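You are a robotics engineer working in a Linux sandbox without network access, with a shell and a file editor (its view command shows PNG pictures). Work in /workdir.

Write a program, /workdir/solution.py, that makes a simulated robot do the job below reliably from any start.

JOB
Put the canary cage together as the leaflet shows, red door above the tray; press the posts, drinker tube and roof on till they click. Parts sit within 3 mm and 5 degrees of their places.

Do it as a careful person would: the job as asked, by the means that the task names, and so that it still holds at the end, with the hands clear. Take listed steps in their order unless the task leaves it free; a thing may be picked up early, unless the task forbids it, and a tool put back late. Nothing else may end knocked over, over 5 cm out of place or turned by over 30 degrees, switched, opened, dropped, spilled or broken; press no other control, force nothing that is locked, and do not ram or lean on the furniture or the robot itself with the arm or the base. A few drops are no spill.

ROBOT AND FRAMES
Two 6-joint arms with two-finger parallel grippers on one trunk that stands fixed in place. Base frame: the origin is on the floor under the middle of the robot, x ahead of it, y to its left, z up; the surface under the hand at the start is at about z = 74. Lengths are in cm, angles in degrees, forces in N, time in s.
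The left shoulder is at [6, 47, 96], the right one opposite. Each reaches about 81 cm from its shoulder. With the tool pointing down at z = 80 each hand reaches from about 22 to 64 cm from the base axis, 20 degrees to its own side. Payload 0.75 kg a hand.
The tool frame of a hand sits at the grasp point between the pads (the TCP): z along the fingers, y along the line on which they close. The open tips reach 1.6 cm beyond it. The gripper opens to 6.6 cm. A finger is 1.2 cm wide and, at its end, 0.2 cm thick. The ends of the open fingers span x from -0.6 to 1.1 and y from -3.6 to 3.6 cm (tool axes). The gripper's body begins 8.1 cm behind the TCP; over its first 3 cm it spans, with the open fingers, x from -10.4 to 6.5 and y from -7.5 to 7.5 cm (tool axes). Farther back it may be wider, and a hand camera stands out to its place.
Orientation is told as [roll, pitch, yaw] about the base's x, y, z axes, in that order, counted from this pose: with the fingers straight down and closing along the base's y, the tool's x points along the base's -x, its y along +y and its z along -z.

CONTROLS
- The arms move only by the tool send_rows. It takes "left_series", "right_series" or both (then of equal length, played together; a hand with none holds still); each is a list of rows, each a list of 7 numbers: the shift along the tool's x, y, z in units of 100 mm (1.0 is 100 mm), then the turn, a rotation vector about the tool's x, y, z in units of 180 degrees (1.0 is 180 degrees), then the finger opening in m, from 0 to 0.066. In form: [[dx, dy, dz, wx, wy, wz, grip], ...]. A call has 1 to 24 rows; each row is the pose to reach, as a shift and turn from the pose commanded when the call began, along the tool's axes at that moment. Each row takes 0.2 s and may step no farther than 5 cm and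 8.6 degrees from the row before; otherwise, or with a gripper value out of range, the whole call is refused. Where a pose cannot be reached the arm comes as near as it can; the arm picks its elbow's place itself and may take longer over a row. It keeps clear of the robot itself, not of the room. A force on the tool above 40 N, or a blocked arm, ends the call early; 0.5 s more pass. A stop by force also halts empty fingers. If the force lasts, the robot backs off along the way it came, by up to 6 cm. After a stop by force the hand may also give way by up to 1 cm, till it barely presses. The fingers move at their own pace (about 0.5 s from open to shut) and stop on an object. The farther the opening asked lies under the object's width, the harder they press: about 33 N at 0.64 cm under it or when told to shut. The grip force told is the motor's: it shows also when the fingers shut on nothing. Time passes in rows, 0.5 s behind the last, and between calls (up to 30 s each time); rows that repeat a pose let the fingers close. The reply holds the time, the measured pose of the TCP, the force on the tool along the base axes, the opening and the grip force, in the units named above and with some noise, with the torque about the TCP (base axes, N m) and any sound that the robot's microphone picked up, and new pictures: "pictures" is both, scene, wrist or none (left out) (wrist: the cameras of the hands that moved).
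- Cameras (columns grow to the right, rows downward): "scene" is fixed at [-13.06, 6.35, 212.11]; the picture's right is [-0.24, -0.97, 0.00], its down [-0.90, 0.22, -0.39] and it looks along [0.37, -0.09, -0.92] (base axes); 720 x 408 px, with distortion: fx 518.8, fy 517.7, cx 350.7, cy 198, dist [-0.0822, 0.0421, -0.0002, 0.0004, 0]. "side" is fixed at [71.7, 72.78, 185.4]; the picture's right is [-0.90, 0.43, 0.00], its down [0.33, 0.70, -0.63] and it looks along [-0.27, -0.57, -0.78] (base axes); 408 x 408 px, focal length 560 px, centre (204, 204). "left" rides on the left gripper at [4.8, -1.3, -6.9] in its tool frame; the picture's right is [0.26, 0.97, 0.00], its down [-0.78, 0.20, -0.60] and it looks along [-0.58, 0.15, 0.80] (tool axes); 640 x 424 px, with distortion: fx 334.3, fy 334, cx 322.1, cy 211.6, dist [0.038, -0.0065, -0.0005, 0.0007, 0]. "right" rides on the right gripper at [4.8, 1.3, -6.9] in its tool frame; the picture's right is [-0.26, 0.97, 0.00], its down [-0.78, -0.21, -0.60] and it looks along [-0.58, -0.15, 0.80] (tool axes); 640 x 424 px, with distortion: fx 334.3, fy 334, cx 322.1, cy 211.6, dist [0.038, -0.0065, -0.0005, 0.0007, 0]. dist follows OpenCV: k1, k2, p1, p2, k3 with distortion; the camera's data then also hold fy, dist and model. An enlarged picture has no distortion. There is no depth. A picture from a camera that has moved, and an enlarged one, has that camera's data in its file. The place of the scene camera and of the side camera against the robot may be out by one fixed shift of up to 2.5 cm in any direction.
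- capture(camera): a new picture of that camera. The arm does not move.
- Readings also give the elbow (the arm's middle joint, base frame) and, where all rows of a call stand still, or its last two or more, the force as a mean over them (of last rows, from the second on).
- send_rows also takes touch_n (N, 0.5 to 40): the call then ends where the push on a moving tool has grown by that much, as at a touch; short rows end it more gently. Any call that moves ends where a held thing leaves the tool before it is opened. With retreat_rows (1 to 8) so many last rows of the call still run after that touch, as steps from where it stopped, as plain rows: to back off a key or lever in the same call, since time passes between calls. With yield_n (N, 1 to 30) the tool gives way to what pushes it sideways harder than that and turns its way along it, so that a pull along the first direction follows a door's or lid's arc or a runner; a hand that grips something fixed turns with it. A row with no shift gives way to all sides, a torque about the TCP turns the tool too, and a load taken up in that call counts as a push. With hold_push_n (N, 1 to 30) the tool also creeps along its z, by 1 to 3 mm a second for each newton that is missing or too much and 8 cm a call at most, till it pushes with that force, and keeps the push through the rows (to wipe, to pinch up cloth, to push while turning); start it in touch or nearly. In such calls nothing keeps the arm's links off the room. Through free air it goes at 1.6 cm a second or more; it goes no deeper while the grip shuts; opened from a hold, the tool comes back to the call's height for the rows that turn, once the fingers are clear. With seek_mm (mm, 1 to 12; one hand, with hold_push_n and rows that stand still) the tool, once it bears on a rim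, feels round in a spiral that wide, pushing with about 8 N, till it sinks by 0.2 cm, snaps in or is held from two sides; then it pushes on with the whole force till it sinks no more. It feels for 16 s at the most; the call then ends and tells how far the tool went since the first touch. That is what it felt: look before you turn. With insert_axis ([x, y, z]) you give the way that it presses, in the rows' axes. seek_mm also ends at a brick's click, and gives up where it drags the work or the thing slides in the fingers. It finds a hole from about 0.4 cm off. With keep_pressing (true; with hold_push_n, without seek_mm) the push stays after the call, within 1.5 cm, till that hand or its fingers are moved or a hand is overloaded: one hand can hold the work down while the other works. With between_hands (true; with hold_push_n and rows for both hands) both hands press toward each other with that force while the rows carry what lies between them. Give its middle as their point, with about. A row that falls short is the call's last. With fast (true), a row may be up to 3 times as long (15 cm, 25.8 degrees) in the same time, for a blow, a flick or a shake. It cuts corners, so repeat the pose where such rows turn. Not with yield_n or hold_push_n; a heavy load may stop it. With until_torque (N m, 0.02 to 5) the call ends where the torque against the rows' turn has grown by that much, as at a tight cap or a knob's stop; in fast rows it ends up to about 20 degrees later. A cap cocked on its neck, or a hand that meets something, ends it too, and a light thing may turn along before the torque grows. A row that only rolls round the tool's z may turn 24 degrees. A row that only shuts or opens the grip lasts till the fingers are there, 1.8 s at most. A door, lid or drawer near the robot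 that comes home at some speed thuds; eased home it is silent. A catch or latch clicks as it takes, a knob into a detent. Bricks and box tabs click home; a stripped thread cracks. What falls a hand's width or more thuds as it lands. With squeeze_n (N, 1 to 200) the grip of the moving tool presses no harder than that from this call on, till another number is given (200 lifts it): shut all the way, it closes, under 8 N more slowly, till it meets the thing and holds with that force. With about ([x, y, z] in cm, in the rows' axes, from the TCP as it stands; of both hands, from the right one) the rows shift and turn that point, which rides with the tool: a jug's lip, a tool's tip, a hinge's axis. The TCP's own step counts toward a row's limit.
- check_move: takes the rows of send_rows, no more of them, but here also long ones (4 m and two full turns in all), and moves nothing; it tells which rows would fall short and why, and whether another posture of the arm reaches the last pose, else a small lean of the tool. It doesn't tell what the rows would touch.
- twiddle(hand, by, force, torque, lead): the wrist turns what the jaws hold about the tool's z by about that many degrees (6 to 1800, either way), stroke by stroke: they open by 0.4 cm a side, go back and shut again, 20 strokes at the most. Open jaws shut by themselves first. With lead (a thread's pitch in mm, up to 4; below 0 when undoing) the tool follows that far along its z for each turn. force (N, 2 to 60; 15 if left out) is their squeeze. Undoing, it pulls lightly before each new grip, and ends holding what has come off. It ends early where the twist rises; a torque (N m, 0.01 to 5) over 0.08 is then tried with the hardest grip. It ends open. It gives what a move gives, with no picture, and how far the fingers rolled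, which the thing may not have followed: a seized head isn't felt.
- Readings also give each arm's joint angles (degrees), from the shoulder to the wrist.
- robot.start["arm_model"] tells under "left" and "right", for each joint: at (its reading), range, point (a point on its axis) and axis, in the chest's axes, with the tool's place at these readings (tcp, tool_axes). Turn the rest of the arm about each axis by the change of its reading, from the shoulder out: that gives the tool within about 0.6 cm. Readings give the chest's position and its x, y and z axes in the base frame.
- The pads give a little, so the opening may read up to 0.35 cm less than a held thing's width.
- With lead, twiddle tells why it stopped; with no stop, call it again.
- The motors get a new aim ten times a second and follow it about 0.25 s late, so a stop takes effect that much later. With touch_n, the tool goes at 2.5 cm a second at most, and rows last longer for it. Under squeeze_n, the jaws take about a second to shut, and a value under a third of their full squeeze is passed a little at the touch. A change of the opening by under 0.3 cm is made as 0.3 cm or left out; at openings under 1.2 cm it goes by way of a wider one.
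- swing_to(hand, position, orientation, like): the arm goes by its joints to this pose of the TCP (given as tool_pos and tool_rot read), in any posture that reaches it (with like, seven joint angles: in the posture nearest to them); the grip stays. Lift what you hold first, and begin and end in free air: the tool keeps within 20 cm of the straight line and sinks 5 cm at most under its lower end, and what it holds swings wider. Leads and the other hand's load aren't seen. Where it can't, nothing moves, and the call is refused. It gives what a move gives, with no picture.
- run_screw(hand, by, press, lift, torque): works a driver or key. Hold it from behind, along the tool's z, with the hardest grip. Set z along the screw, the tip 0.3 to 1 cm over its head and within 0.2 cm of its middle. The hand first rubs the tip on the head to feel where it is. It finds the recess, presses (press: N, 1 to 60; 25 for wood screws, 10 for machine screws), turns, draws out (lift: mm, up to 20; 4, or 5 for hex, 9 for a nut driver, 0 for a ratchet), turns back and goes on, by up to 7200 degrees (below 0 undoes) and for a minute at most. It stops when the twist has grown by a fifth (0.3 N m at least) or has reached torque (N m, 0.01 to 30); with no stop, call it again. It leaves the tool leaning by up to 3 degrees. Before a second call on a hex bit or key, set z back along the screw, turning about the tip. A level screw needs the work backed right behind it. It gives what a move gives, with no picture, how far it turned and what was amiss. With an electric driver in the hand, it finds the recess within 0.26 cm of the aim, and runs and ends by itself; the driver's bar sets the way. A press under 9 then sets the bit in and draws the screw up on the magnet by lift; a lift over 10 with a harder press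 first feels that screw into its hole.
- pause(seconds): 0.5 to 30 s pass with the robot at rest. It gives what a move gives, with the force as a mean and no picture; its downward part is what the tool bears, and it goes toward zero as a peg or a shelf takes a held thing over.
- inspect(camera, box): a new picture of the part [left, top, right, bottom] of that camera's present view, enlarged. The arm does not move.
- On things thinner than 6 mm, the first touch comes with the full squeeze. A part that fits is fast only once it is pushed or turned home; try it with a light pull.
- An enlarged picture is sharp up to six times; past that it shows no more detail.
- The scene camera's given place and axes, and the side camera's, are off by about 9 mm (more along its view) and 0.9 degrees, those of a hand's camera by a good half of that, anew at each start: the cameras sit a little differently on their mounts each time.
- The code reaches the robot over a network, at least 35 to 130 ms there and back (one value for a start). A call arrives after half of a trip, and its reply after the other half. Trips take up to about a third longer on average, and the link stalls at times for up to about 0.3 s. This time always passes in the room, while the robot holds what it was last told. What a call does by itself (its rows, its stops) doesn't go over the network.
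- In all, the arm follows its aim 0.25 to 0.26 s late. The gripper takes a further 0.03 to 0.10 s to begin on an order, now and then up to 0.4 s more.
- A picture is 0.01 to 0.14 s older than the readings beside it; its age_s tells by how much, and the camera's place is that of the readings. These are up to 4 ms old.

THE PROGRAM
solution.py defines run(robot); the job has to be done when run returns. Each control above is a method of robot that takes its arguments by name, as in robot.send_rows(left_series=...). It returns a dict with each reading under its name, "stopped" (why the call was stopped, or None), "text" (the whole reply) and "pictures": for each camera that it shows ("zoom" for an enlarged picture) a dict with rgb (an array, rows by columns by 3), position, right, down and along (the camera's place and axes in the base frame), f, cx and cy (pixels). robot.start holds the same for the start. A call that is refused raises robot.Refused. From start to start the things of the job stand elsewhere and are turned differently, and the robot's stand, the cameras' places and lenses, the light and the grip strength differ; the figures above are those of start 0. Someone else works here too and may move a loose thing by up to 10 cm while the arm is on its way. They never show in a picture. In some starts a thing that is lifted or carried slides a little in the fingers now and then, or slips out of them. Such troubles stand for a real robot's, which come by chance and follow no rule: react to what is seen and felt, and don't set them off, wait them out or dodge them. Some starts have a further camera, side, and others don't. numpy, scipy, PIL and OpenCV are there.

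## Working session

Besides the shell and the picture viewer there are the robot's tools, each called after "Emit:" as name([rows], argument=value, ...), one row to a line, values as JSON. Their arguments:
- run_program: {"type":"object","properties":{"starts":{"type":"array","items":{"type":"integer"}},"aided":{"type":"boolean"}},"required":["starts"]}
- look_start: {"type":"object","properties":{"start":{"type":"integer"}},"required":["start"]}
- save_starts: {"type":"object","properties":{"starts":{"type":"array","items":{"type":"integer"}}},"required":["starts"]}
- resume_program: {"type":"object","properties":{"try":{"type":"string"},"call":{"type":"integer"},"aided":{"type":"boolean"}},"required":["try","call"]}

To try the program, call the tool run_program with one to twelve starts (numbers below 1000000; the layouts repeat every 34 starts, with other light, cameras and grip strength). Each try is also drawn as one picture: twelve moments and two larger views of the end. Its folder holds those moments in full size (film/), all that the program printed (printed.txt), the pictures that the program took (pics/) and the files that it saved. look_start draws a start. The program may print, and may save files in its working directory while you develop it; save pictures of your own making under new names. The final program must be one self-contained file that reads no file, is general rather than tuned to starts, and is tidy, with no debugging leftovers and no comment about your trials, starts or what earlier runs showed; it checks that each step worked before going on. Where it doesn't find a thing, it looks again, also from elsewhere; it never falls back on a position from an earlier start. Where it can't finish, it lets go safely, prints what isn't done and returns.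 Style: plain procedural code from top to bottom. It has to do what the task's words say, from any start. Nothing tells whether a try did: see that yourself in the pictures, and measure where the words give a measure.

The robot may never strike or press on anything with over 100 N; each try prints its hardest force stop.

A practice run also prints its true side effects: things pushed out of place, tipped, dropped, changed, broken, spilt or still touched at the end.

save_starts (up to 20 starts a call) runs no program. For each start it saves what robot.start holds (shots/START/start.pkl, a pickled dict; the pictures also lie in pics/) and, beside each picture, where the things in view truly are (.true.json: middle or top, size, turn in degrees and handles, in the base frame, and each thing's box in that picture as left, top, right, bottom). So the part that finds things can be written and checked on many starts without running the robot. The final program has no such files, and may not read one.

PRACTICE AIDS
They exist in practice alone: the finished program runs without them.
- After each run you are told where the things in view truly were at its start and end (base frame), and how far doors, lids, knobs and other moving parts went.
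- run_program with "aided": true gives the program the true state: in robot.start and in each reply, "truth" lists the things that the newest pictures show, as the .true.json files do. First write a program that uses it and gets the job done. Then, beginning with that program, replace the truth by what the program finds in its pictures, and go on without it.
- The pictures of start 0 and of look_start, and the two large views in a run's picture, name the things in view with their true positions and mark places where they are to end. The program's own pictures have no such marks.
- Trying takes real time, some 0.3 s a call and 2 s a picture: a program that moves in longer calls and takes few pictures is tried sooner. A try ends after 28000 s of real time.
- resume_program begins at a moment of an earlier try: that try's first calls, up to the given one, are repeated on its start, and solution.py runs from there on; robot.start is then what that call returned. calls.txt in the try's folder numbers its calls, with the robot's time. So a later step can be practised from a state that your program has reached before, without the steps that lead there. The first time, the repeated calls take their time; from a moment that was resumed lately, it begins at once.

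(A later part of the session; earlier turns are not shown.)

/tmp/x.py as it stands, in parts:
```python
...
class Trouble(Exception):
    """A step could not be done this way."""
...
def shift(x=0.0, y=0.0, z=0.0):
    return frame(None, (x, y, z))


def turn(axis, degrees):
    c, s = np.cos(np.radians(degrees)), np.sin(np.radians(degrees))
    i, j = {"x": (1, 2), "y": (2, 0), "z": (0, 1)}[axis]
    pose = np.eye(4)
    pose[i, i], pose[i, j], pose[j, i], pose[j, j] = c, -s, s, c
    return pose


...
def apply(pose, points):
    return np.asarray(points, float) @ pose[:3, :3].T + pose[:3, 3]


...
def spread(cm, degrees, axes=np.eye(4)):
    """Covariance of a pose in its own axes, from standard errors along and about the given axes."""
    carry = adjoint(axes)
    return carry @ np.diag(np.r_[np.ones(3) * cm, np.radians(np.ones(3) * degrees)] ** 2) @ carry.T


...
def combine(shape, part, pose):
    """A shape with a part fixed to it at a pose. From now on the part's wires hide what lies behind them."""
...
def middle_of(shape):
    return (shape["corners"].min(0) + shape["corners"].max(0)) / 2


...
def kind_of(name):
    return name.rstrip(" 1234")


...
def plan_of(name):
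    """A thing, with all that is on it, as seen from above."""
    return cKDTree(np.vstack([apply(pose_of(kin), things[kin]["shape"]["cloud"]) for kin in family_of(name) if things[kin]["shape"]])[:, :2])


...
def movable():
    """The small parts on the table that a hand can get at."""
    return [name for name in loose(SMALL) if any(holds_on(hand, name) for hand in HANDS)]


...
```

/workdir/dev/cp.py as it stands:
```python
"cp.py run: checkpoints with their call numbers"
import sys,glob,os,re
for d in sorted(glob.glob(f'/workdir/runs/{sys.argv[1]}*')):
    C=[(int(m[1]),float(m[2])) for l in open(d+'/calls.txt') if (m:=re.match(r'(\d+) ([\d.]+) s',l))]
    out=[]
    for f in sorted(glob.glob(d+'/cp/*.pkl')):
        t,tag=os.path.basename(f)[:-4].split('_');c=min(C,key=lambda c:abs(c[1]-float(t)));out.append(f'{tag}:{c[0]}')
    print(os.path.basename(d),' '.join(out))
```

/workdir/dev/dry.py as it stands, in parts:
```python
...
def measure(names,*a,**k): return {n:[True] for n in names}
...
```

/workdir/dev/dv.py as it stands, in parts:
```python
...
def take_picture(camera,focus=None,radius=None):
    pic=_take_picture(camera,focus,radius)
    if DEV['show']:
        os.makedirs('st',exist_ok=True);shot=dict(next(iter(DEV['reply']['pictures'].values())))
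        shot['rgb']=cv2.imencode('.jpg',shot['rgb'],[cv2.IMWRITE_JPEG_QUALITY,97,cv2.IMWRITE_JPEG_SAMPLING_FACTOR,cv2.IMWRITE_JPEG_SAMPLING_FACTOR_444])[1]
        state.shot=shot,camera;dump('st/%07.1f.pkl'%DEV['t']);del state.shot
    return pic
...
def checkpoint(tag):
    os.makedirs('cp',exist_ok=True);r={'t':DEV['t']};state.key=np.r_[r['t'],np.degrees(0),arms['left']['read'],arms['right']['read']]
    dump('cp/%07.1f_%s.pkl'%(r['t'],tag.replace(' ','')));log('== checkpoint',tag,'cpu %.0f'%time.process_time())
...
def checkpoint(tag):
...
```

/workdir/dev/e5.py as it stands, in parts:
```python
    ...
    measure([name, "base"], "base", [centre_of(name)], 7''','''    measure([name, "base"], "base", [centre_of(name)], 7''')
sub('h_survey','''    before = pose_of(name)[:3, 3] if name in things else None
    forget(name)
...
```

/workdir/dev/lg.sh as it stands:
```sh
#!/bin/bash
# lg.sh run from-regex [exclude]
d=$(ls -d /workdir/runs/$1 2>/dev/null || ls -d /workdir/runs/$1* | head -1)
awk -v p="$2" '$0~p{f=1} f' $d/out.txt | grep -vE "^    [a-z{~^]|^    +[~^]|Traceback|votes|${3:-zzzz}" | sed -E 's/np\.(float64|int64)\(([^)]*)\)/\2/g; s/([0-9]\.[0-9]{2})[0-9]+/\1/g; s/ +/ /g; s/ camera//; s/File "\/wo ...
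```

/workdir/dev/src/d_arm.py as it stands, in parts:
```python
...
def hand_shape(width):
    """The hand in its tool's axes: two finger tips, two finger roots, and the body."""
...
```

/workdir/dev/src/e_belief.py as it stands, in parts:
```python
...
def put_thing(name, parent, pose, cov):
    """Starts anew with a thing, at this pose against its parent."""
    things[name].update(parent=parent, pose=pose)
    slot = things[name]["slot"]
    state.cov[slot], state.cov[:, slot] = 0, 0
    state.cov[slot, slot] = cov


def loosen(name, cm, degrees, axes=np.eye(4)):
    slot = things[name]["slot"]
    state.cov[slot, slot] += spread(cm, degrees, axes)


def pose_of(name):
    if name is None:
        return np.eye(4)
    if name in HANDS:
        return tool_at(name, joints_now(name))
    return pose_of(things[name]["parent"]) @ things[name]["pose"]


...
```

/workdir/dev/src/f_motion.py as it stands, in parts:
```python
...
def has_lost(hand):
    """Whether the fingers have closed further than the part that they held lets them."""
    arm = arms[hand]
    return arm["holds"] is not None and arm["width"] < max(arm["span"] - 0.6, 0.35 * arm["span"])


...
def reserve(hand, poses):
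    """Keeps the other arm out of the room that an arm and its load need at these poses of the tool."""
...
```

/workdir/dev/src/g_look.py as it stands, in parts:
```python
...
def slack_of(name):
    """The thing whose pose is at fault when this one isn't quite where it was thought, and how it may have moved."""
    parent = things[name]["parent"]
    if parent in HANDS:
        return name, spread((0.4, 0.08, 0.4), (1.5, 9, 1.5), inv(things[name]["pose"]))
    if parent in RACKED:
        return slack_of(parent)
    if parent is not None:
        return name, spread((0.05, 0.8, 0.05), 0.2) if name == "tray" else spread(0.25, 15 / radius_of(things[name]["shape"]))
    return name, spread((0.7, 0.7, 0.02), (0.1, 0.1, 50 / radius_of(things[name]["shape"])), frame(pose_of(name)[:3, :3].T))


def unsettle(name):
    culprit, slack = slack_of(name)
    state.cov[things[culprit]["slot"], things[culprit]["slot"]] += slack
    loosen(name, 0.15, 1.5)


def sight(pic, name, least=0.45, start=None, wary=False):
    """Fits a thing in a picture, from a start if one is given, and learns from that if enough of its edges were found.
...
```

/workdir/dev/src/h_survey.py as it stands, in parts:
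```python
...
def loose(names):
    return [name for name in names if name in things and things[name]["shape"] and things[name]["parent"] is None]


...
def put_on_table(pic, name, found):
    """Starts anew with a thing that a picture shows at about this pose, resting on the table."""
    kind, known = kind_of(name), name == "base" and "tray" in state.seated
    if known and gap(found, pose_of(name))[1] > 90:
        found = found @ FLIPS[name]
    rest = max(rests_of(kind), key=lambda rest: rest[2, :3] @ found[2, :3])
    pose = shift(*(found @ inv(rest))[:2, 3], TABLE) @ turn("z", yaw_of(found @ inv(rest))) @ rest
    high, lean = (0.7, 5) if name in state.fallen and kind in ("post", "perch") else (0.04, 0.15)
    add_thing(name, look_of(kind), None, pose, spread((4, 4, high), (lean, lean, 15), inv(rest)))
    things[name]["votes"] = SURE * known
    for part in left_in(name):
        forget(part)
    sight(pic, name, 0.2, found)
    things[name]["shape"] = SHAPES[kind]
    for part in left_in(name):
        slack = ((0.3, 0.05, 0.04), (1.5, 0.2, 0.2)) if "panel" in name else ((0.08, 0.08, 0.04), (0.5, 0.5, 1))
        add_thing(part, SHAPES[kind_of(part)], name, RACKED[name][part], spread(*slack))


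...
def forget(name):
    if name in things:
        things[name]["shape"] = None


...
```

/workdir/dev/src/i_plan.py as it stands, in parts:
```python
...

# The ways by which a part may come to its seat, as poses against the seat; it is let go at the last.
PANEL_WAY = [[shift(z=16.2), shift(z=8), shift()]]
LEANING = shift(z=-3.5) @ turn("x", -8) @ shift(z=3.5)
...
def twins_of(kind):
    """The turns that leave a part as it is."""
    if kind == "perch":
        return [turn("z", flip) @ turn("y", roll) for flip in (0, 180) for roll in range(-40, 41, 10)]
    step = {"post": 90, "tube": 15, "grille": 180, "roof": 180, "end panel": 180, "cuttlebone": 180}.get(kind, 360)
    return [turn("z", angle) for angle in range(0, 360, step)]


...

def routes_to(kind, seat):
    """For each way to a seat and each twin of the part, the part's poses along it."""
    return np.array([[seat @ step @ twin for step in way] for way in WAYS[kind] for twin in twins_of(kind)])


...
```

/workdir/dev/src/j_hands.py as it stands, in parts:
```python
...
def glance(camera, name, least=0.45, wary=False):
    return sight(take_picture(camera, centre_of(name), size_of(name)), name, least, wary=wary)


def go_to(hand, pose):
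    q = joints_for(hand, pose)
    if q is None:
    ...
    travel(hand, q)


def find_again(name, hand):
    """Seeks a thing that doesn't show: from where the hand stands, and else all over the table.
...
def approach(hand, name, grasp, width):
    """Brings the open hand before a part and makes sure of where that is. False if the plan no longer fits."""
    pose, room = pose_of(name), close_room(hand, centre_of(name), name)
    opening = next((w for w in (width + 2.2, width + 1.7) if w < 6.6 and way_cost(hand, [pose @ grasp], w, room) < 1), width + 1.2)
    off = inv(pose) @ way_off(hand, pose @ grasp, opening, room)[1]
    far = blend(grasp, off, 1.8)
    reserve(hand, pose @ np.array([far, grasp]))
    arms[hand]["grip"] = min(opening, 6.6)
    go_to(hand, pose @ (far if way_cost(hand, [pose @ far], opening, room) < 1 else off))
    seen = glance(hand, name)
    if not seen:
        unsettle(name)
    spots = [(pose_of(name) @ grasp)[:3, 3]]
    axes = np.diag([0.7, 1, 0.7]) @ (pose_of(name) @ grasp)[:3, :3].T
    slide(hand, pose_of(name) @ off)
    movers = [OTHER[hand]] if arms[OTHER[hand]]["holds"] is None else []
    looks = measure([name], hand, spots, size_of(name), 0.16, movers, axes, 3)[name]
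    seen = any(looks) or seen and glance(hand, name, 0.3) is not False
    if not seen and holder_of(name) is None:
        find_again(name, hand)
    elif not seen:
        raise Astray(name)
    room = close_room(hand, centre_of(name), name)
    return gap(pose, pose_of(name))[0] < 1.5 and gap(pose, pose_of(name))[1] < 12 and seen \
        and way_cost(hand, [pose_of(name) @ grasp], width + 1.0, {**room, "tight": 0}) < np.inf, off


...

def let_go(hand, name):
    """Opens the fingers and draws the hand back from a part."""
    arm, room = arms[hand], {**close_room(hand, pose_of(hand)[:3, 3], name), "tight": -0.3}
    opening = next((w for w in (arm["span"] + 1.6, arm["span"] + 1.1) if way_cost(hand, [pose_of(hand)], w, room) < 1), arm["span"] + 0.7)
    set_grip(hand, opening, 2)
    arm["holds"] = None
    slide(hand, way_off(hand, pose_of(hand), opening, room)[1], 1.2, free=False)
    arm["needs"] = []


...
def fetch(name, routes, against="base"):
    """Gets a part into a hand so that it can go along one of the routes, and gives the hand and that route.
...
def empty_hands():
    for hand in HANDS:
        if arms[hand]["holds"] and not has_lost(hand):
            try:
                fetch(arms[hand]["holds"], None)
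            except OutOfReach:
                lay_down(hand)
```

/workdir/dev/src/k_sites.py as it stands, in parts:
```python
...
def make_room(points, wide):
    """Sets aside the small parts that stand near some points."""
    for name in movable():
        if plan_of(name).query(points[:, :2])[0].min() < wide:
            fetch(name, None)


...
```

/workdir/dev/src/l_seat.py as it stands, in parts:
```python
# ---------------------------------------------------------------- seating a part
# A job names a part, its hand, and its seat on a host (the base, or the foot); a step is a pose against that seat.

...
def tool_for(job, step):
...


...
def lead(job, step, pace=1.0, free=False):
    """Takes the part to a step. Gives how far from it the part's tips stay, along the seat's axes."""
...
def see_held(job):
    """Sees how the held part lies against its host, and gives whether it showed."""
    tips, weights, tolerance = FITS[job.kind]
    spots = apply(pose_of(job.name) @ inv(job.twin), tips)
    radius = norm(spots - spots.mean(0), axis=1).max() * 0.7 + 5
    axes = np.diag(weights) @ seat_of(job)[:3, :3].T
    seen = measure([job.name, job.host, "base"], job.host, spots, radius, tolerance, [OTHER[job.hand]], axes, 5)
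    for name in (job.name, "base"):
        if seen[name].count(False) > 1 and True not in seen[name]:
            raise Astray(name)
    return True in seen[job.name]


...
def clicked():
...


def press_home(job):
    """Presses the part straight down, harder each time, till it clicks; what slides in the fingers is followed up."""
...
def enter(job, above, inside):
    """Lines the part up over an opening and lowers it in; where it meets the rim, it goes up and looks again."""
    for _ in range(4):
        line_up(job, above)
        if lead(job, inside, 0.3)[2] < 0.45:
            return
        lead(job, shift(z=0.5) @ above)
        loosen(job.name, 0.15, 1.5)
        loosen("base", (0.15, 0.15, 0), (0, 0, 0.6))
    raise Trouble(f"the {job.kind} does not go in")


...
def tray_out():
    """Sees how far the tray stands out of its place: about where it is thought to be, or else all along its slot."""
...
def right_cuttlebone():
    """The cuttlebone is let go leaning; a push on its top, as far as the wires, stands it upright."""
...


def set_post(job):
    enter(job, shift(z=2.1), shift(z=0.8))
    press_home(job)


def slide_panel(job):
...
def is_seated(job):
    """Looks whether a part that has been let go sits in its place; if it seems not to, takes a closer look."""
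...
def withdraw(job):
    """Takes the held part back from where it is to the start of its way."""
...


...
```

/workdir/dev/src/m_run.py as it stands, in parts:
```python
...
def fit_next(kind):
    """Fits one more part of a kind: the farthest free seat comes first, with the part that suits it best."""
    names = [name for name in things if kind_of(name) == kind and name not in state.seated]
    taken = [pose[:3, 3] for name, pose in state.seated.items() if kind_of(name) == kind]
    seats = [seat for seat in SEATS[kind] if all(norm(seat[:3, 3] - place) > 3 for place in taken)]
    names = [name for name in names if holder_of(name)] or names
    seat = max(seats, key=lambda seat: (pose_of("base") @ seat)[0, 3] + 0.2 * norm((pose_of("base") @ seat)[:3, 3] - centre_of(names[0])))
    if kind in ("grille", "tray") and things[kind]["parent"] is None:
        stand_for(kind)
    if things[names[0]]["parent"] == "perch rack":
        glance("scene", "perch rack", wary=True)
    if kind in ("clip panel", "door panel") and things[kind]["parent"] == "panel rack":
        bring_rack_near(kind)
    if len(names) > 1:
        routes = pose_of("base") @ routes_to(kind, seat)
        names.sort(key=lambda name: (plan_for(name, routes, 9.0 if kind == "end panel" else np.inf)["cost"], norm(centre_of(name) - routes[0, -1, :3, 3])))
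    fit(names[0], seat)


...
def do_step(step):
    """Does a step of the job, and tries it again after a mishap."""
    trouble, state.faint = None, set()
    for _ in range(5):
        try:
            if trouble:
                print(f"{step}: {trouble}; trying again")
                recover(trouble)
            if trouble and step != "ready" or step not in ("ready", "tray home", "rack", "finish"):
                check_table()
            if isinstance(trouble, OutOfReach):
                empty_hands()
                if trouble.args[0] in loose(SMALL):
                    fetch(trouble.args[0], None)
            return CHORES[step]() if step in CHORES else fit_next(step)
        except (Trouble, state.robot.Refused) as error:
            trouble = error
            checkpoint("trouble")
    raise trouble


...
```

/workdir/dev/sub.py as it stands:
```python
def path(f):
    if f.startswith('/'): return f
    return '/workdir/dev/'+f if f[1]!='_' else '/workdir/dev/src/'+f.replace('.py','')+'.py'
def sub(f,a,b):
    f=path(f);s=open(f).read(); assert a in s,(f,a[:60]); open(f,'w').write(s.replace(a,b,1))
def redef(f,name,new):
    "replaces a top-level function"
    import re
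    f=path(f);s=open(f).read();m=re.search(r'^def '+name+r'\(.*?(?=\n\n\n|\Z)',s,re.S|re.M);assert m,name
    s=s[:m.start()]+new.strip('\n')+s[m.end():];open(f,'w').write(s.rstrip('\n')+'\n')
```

View /workdir/dev/o.png

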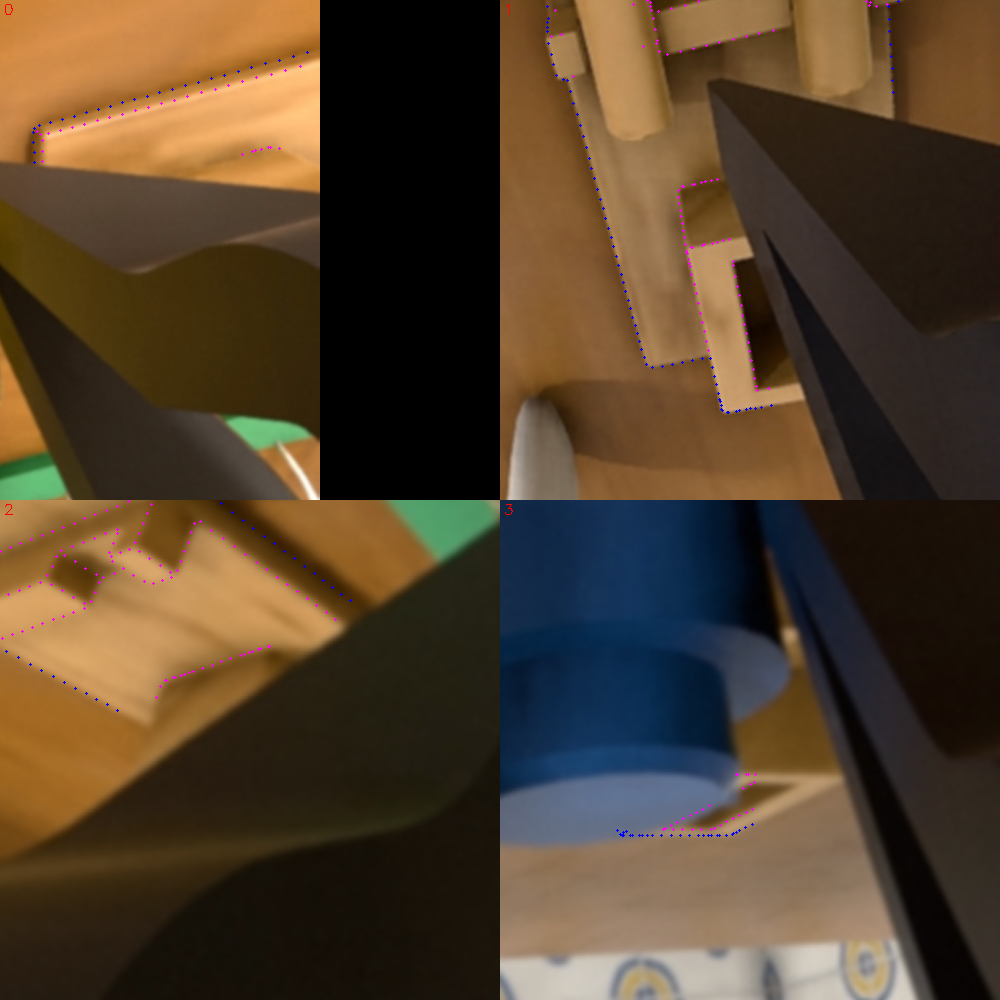

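```bash
cd /workdir/dev; cp -r src src_bak_0150; cat > e1.py <<'E'
from sub import *
# the base's way round stays known
sub('h_survey','''    kind, known = kind_of(name), name == "base" and "tray" in state.seated
''','''    kind, known = kind_of(name), name == "base" and name in things and things[name]["votes"] > SURE / 2
''')
# a flip during the approach
sub('j_hands','''    seen = glance(hand, name)
    if not seen:
        unsettle(name)
''','''    seen = glance(hand, name)
    if gap(pose, pose_of(name))[1] > 30:
        return False, off
    if not seen:
        unsettle(name)
''')
sub('j_hands','''    let_go(hand, name)
    glance(hand, name)
''','''    let_go(hand, name)
    if glance(hand, name) is False and not glance("scene", name):
        find_again(name, hand)
''')
sub('m_run','''9.0 if kind == "end panel" else np.inf)''','''np.inf if kind == "post" else 9.0)''')
sub('g_look','''    if parent in RACKED:
''','''    if name in RACKED.get(parent, ()):
''')
# click guard
sub('l_seat','''        if lead(job, inside, 0.3)[2] < 0.45:
            return
''','''        if lead(job, inside, 0.3)[2] < 0.45 or job.kind == "post" and clicked():
            return
''')
sub('l_seat','''    enter(job, shift(z=2.1), shift(z=0.8))
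    press_home(job)
''','''    enter(job, shift(z=2.1), shift(z=0.8))
    if not clicked():
        press_home(job)
''')
sub('l_seat','''        loosen("base", (0.15, 0.15, 0), (0, 0, 0.6))
    raise Trouble(f"the {job.kind} does not go in")''','''        loosen(job.host, (0.15, 0.15, 0), (0, 0, 0.6))
    raise Trouble(f"the {job.kind} does not go in")''')
redef('l_seat','fit','''
def bring(name, host, seat, ways):
    """Fetches a part and takes it to the start of one of the ways to its seat. Gives the job."""
    routes = routes_to(kind_of(name), seat, ways)
    begun = [np.less(gap(pose_of(host) @ route[-1], pose_of(name)), (4, 20)).all() for route in routes]
    hand, route = fetch(name, routes[begun] if any(begun) else routes, host)
    twin = inv(seat @ ways[0][-1]) @ route[-1]
    job = SimpleNamespace(name=name, kind=kind_of(name), hand=hand, host=host, seat=seat, twin=twin, way=inv(seat) @ route @ inv(twin))
    checkpoint("held " + name)
    reserve(hand, [tool_for(job, step) for step in job.way])
    if any(begun):
        withdraw(job)
    go_to(hand, tool_for(job, job.way[0]))
    return job


def place(job, seating):
    """Seats the held part and lets go of it; after a mishap, the part is drawn back instead."""
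    ground = "base" if job.host == "foot" else job.host
    loosen(ground, (0.05, 0.05, 0), (0, 0, 0.2))
    sight(take_picture(job.hand), ground)
    state.heard = ""
    try:
        seating(job)
    except Trouble:
        if not has_lost(job.hand):
            withdraw(job)
        raise
    loosen(ground, (0.15, 0.15, 0), (0, 0, 0.6))
    last = job.way[-1] if job.kind == "tray" else shift()
    put_thing(job.name, job.host, job.seat @ last @ job.twin, spread(0.25, 2, shift(*middle_of(SHAPES[job.kind]))))
    let_go(job.hand, job.name)


def fit(name, seat):
    """Puts a part in its place on the cage. A click shows that it is home, or else a look."""
    kind = kind_of(name)
    job = bring(name, "foot" if kind == "tube" else "base", seat, WAYS[kind])
    place(job, SEATING[kind])
    if kind == "cuttlebone":
        right_cuttlebone()
    if not (tray_out() < 10.5 if kind == "tray" else kind in ("post", "tube", "roof") or is_seated(job)):
        raise Trouble(f"the {kind} is not in its place")
    state.seated[name] = seat @ job.twin
    if kind == "post" or "panel" in kind:
        things["base"]["shape"] = SHAPES["base"] = combine(SHAPES["base"], SHAPES[kind], seat @ job.twin)
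        forget(name)


def set_aside(name):
    """Puts a part out of the way. The cuttlebone easily topples on the table, so it goes into the perch rack's holder."""
    if name == "cuttlebone":
        try:
            job = bring(name, "perch rack", HOLDER, WAYS["post"])
        except OutOfReach:
            return fetch(name, None)
        place(job, lambda job: enter(job, shift(z=2.7), shift()))
        loosen(name, 0, (5, 0, 0), shift(z=-2))
        return glance(job.hand, name)
    return fetch(name, None)
''')
sub('i_plan','''def routes_to(kind, seat):
    """For each way to a seat and each twin of the part, the part's poses along it."""
    return np.array([[seat @ step @ twin for step in way] for way in WAYS[kind] for twin in twins_of(kind)])''',
'''def routes_to(kind, seat, ways=None):
    """For each way to a seat and each twin of the part, the part's poses along it."""
    return np.array([[seat @ step @ twin for step in way] for way in ways or WAYS[kind] for twin in twins_of(kind)])''')
sub('i_plan','''
# The ways by which''','''HOLDER = shift(0, -10, 4.1) @ turn("z", 90)

# The ways by which''')
sub('k_sites','''            fetch(name, None)
''','''            set_aside(name)


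def clear_around(name):
    """Helps the arms to get at a part on the table: small parts near it are set aside, or else the part itself."""
    around = apply(pose_of(name), SHAPES[kind_of(name)]["cloud"])
    near = [other for other in movable() if other != name and plan_of(other).query(around[:, :2])[0].min() < 5]
    state.keep_free = np.vstack([state.keep_free, around])
    for other in near or {name} & set(SMALL):
        set_aside(other)
''')
sub('j_hands','''                fetch(arms[hand]["holds"], None)
''','''                set_aside(arms[hand]["holds"])
''')
sub('m_run','''    for _ in range(5):
        try:
            if trouble:''','''    for attempt in range(5):
        try:
            if trouble:''')
sub('m_run','''            if isinstance(trouble, OutOfReach):
                empty_hands()
                if trouble.args[0] in loose(SMALL):
                    fetch(trouble.args[0], None)
''','''            if isinstance(trouble, OutOfReach) or step in ("grille", "tray") and attempt == 2:
                empty_hands()
            if isinstance(trouble, OutOfReach) and trouble.args[0] in loose(things):
                clear_around(trouble.args[0])
''')
E
python e1.py; echo '{}' > drops.json; python cp.py 032_start16 | head -8; python cp.py 032_start14 | tail -8; grep -n "SURE" src/*.py
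```

```text
032_start16 s1:40 heldgrille:50 s2:61 heldtray:101 s3:114 s4:125 s5:197 heldpost4:209 s6:232 heldpost2:241 s7:263 heldpost1:275 s8:294 heldpost3:305 s9:319 heldclippanel:329 s10:344 helddoorpanel:356 s11:369 s12:369 heldendpanel1:394 s13:408 heldendpanel2:420 s14:433 heldperch1:447 s15:464 heldperch2:477 s16:493 trouble:503 trouble:512 trouble:522 trouble:532 trouble:542
032_start14 s1:35 heldgrille:47 s2:60 heldtray:123 s3:137 s4:146 s5:208 heldpost3:221 s6:240 heldpost4:250 s7:269 heldpost2:280 s8:298 heldpost1:308 s9:326 heldclippanel:336 s10:347 helddoorpanel:360 s11:372 s12:372 heldendpanel1:395 s13:410 heldendpanel2:422 s14:432 heldperch1:445 s15:469 heldperch2:481 s16:497 trouble:497 trouble:533 trouble:543 trouble:553 trouble:563
src/g_look.py:5:SURE = 1000
src/g_look.py:108:    if kind_of(name) in FLIPS and things[name]["votes"] < SURE:
src/h_survey.py:151:    kind, known = kind_of(name), name == "base" and name in things and things[name]["votes"] > SURE / 2
src/h_survey.py:158:    things[name]["votes"] = SURE * known
```

```bash
cd /workdir/dev; cat > e1.py <<'E'
from sub import *
sub('l_seat','''    seen = measure([job.name, job.host, "base"], job.host, spots, radius, tolerance, [OTHER[job.hand]], axes, 5)
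    for name in (job.name, "base"):''','''    seen = measure([job.name, job.host, job.ground], job.host, spots, radius, tolerance, [OTHER[job.hand]], axes, 5)
    for name in (job.name, job.ground):''')
sub('l_seat','''    job = SimpleNamespace(name=name, kind=kind_of(name), hand=hand, host=host, seat=seat, twin=twin, way=inv(seat) @ route @ inv(twin))
''','''    job = SimpleNamespace(name=name, kind=kind_of(name), hand=hand, host=host, ground=things[host]["parent"] or host,
                          seat=seat, twin=twin, way=inv(seat) @ route @ inv(twin))
''')
sub('l_seat','''    ground = "base" if job.host == "foot" else job.host
    loosen(ground, (0.05, 0.05, 0), (0, 0, 0.2))
    sight(take_picture(job.hand), ground)
''','''    loosen(job.ground, (0.05, 0.05, 0), (0, 0, 0.2))
    sight(take_picture(job.hand), job.ground)
''')
sub('l_seat','''    loosen(ground, (0.15''','''    loosen(job.ground, (0.15''')
sub('l_seat','''        loosen(job.host, (0.15, 0.15, 0), (0, 0, 0.6))
    raise''','''        loosen(job.ground, (0.15, 0.15, 0), (0, 0, 0.6))
    raise''')
sub('l_seat','''# A job names a part, its hand, and its seat on a host (the base, or the foot); a step is a pose against that seat.''',
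'''# A job names a part, its hand, its seat on a host (mostly the base) and the ground, which is the host or what the
# host sits on. A step is a pose against that seat.''')
E
python e1.py; cat stub.py; sed 's/99/3/' stub.py > ../solution.py; timeout 500 python dry.py 16,14 5
```

```text
import sys
sys.path.insert(0, '/workdir/dev')
from dv import *
def run(robot):
    dev_run(robot, 99)
16 cpu 123 t 190 grips 8 []
14 cpu 81 t 201 grips 8 []
```

Emit:
resume_program(try="032_start16", call=61, aided=true)

```text
start 16: the program ran to its end; ended at 227 s after 59 calls; force stops 0; side effects: none; picture: runs/033_start16/film.png
truly, at the start (base frame, cm): cage base middle [50.2, -11.9, 76.3], turned -86.0 degrees; dirt tray middle [35.9, 23.8, 75.0], turned -87.0 degrees; floor grille middle [33.3, -30.7, 75.1], turned -79.0 degrees; door panel middle [54.7, 22.4, 81.5], turned -90.0 degrees; clip panel middle [57.7, 22.4, 81.5], turned 90.0 degrees; end panel middle [49.0, 29.6, 81.5], turned -90.0 degrees; end panel middle [48.9, 15.2, 81.5], turned -90.0 degrees; perch middle [44.6, -38.0, 75.8], turned -4.0 degrees; perch middle [48.2, -38.2, 75.8], turned -4.0 degrees; cuttlebone middle [36.4, -11.5, 77.5], turned -144.0 degrees; seed feeder middle [48.4, -60.0, 76.0], turned 148.0 degrees; seed feeder middle [34.1, -57.3, 76.0], turned -79.0 degrees; drinker foot middle [33.3, -3.5, 76.1], turned -6.0 degrees; corner post middle [64.1, -9.4, 83.0], turned -81.0 degrees; corner post middle [64.9, -14.3, 83.0], turned -81.0 degrees; corner post middle [65.7, -19.3, 83.0], turned -81.0 degrees
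truly, at the end (base frame, cm): cage base middle [49.7, -11.6, 76.3], turned -86.0 degrees; dirt tray middle [39.0, -12.4, 75.2], turned -86.0 degrees; floor grille middle [49.8, -11.5, 77.7], turned -86.0 degrees; door panel middle [54.7, 22.4, 81.5], turned -90.0 degrees; clip panel middle [57.7, 22.4, 81.5], turned 90.0 degrees; end panel middle [49.0, 29.6, 81.5], turned -90.0 degrees; end panel middle [48.9, 15.2, 81.5], turned -90.0 degrees; perch middle [44.6, -37.9, 75.8], turned -3.0 degrees; perch middle [48.2, -38.2, 75.8], turned -3.0 degrees; cuttlebone middle [45.7, -47.9, 78.1], turned -96.0 degrees; seed feeder middle [48.4, -60.0, 76.0], turned 148.0 degrees; seed feeder middle [34.1, -57.3, 76.0], turned -79.0 degrees; drinker foot middle [31.8, -32.1, 76.1], turned 179.0 degrees; corner post middle [64.1, -9.4, 83.0], turned -81.0 degrees; corner post middle [64.9, -14.3, 83.0], turned -81.0 degrees; corner post middle [65.7, -19.3, 83.0], turned -81.0 degrees
done 3 cpu 50 rss ['169884']
```

```bash
cd /workdir/dev; ./lg.sh 033_start16 "STEP 2" "zzz" | head -42
```

```text
 120.6 STEP 2 tray
 120.6 sight scene base: share 0.77 d2 2.1 [-0.11 -0.18 0.1 -0.02 0.01 0.11]
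 120.6 sight scene roof: share 0.82 d2 0.1 [ 0. 0. 0.01 -0.02 0.02 0.01]
 120.6 sight scene feeder 1: share 0.77 d2 0.4 [-0.08 0.02 -0.23 0.01 0.08 -0.1 ]
 120.6 sight scene feeder 2: share 0.79 d2 0.1 [ 0.05 0.01 -0.16 0.01 -0.03 -0.03]
 120.6 sight scene cuttlebone: share 0.81 d2 0.5 [-0.02 0.01 0.08 -0.06 -0.02 -0.07]
 120.6 sight scene tray: share 0.63 d2 0.4 [ 0.05 -0.02 0.12 0.02 -0.02 -0. ]
 120.6 sight scene foot: share 0.68 d2 0.4 [ 0. 0.03 -0.06 -0.06 0.03 0.01]
 120.6 sight scene tube: share 0.87 d2 0.6 [-0.04 -0.38 -0.14 -0.01 0.01 -0. ]
 120.6 site cost tray 6.02
 120.6 site tray [ 49.57 -11.16 73.96] -85.54 moved (0.0, 1.70e-06) cage site [34. -2. 74.]
 120.6 plan cuttlebone {'cost': 0.51, 'hand': 'right', 'hold': 0.5, 'route': 1}
 152.7 wider cuttlebone: share 0.51 -> 0.58 d2 23
 152.7 sight right cuttlebone: share 0.58 d2 2.4 [-0.01 -0.17 0.23 0.31 0.08 6.4 ]
 154.1 sight right cuttlebone: share 0.60 d2 2.1 [-0.11 0.04 0.11 0.19 0.14 0.21]
 154.1 measure cuttlebone doubt 0.13 {'cuttlebone': [True]}
 154.1 settle right 0.09
 156.3 settle right 0.20
 157.1 settle right 0.28
 159.0 grip right cuttlebone width 0.90 of 1.00 off [-0.06 -0.06 -0.1 0.06 -0.1 -0.09]
 160.4 sight right cuttlebone: share 0.60 d2 1.7 [-0.13 -0.01 0.03 0.62 1.1 2.19]
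 160.4 plan cuttlebone {'cost': 0.0, 'hand': 'right', 'hold': 0.0, 'route': 0}
 160.4 == checkpoint held cuttlebone cpu 38
 164.4 sight right perch rack: share 0.74 d2 3.3 [ 0.09 -0.33 -0.23 -0.13 -0.06 -0.08]
 164.4 wider cuttlebone: share 0.47 -> 0.50 d2 0
 164.4 sight right cuttlebone: share 0.47 d2 0.4 [-0.01 -0. 0. 0.2 0.3 -0.05]
 164.4 measure cuttlebone doubt 0.07 {'cuttlebone': [], 'perch rack': []}
 165.7 lead [0. 0. 2.7] miss [ 0.13 -0.16 -0.11] force [1.5 1.1 2.5] width 0.9 ERR [0.27 0.45 0.21] tilt 2
 165.7 settle right 0.18
 166.6 settle right 0.01
 169.0 lead [0. 0. 0.] miss [-0.02 0.02 0.21] force [-0.9 -0.2 4.2] width 0.9 ERR [0.32 0.45 0.23] tilt 2
 171.6 sight right cuttlebone: share 0.60 d2 0.8 [ 0.04 0.02 0.11 -1.15 -0.25 1.52]
 171.6 plan foot {'cost': 3.16, 'hand': 'right', 'hold': 0.2, 'stop': array([ 32. , -30.8, 74. ]), 'new hold': 0.2}
 178.1 sight right foot: share 0.66 d2 0.7 [ 0.08 -0.12 0.1 -0.06 -0.03 -0.13]
 179.6 measure foot doubt 0.13 {'foot': []}
 179.6 sight right foot: share 0.67 d2 0.3 [ 0.02 -0.03 0.01 0.03 0.04 -0.05]
 179.6 settle right 0.07
 181.3 settle right 0.05
 182.5 grip right foot width 2.85 of 3.00 off [-0.03 -0.05 0.01 0.19 -0.37 -0.02]
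 183.7 sight right foot: share 0.68 d2 0.2 [-0. 0.07 -0.01 0.42 -0.06 -0.25]
 183.7 plan foot {'cost': 2.91, 'hand': 'right', 'hold': 0.0, 'stop': array([ 32. , -30.8, 74. ]), 'new hold': 0.2}
 195.0 sight right foot: share 0.68 d2 0.8 [-0.03 -0.03 -0.03 0.06 -0.44 -0.78]
```

```bash
cd /workdir/dev; cat > e1.py <<'E'
from sub import *
redef('k_sites','pushes','''
@lru_cache(maxsize=None)
def push_tools():
    """Poses of the tool in which the foremost corner of the shut fingers, along y, lies at the origin."""
    tools = [turn("z", aside) @ turn("x", tilt) @ DOWN @ turn("z", spin) @ shift(-0.14, 0, -1.6)
             for aside in (-30, 0, 30) for tilt in (0, 20, 30, 40, 60) for spin in (0, 90, 180, 270)]
    tips = [point for point in hand_shape(0.0)["corners"] if point[2] > 1]
    return np.array([shift(y=-apply(tool, tips)[:, 1].max()) @ tool for tool in tools])


def pushes(base, spots):
    """Ways for shut fingers to push along the base's y axis, with their leading corner passing through some spots."""
    return np.array([base @ shift(*spot) for spot in spots]) @ push_tools()[:, None]
''')
E
python e1.py; cp stub.py ../solution.py; timeout 500 python dry.py 14,3
```

```text
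14 cpu 66 t 484 grips 19 ["16 cuttlebone: the arms can't bring the cuttlebone to its place"]
3 cpu 78 t 758 grips 27 []
```

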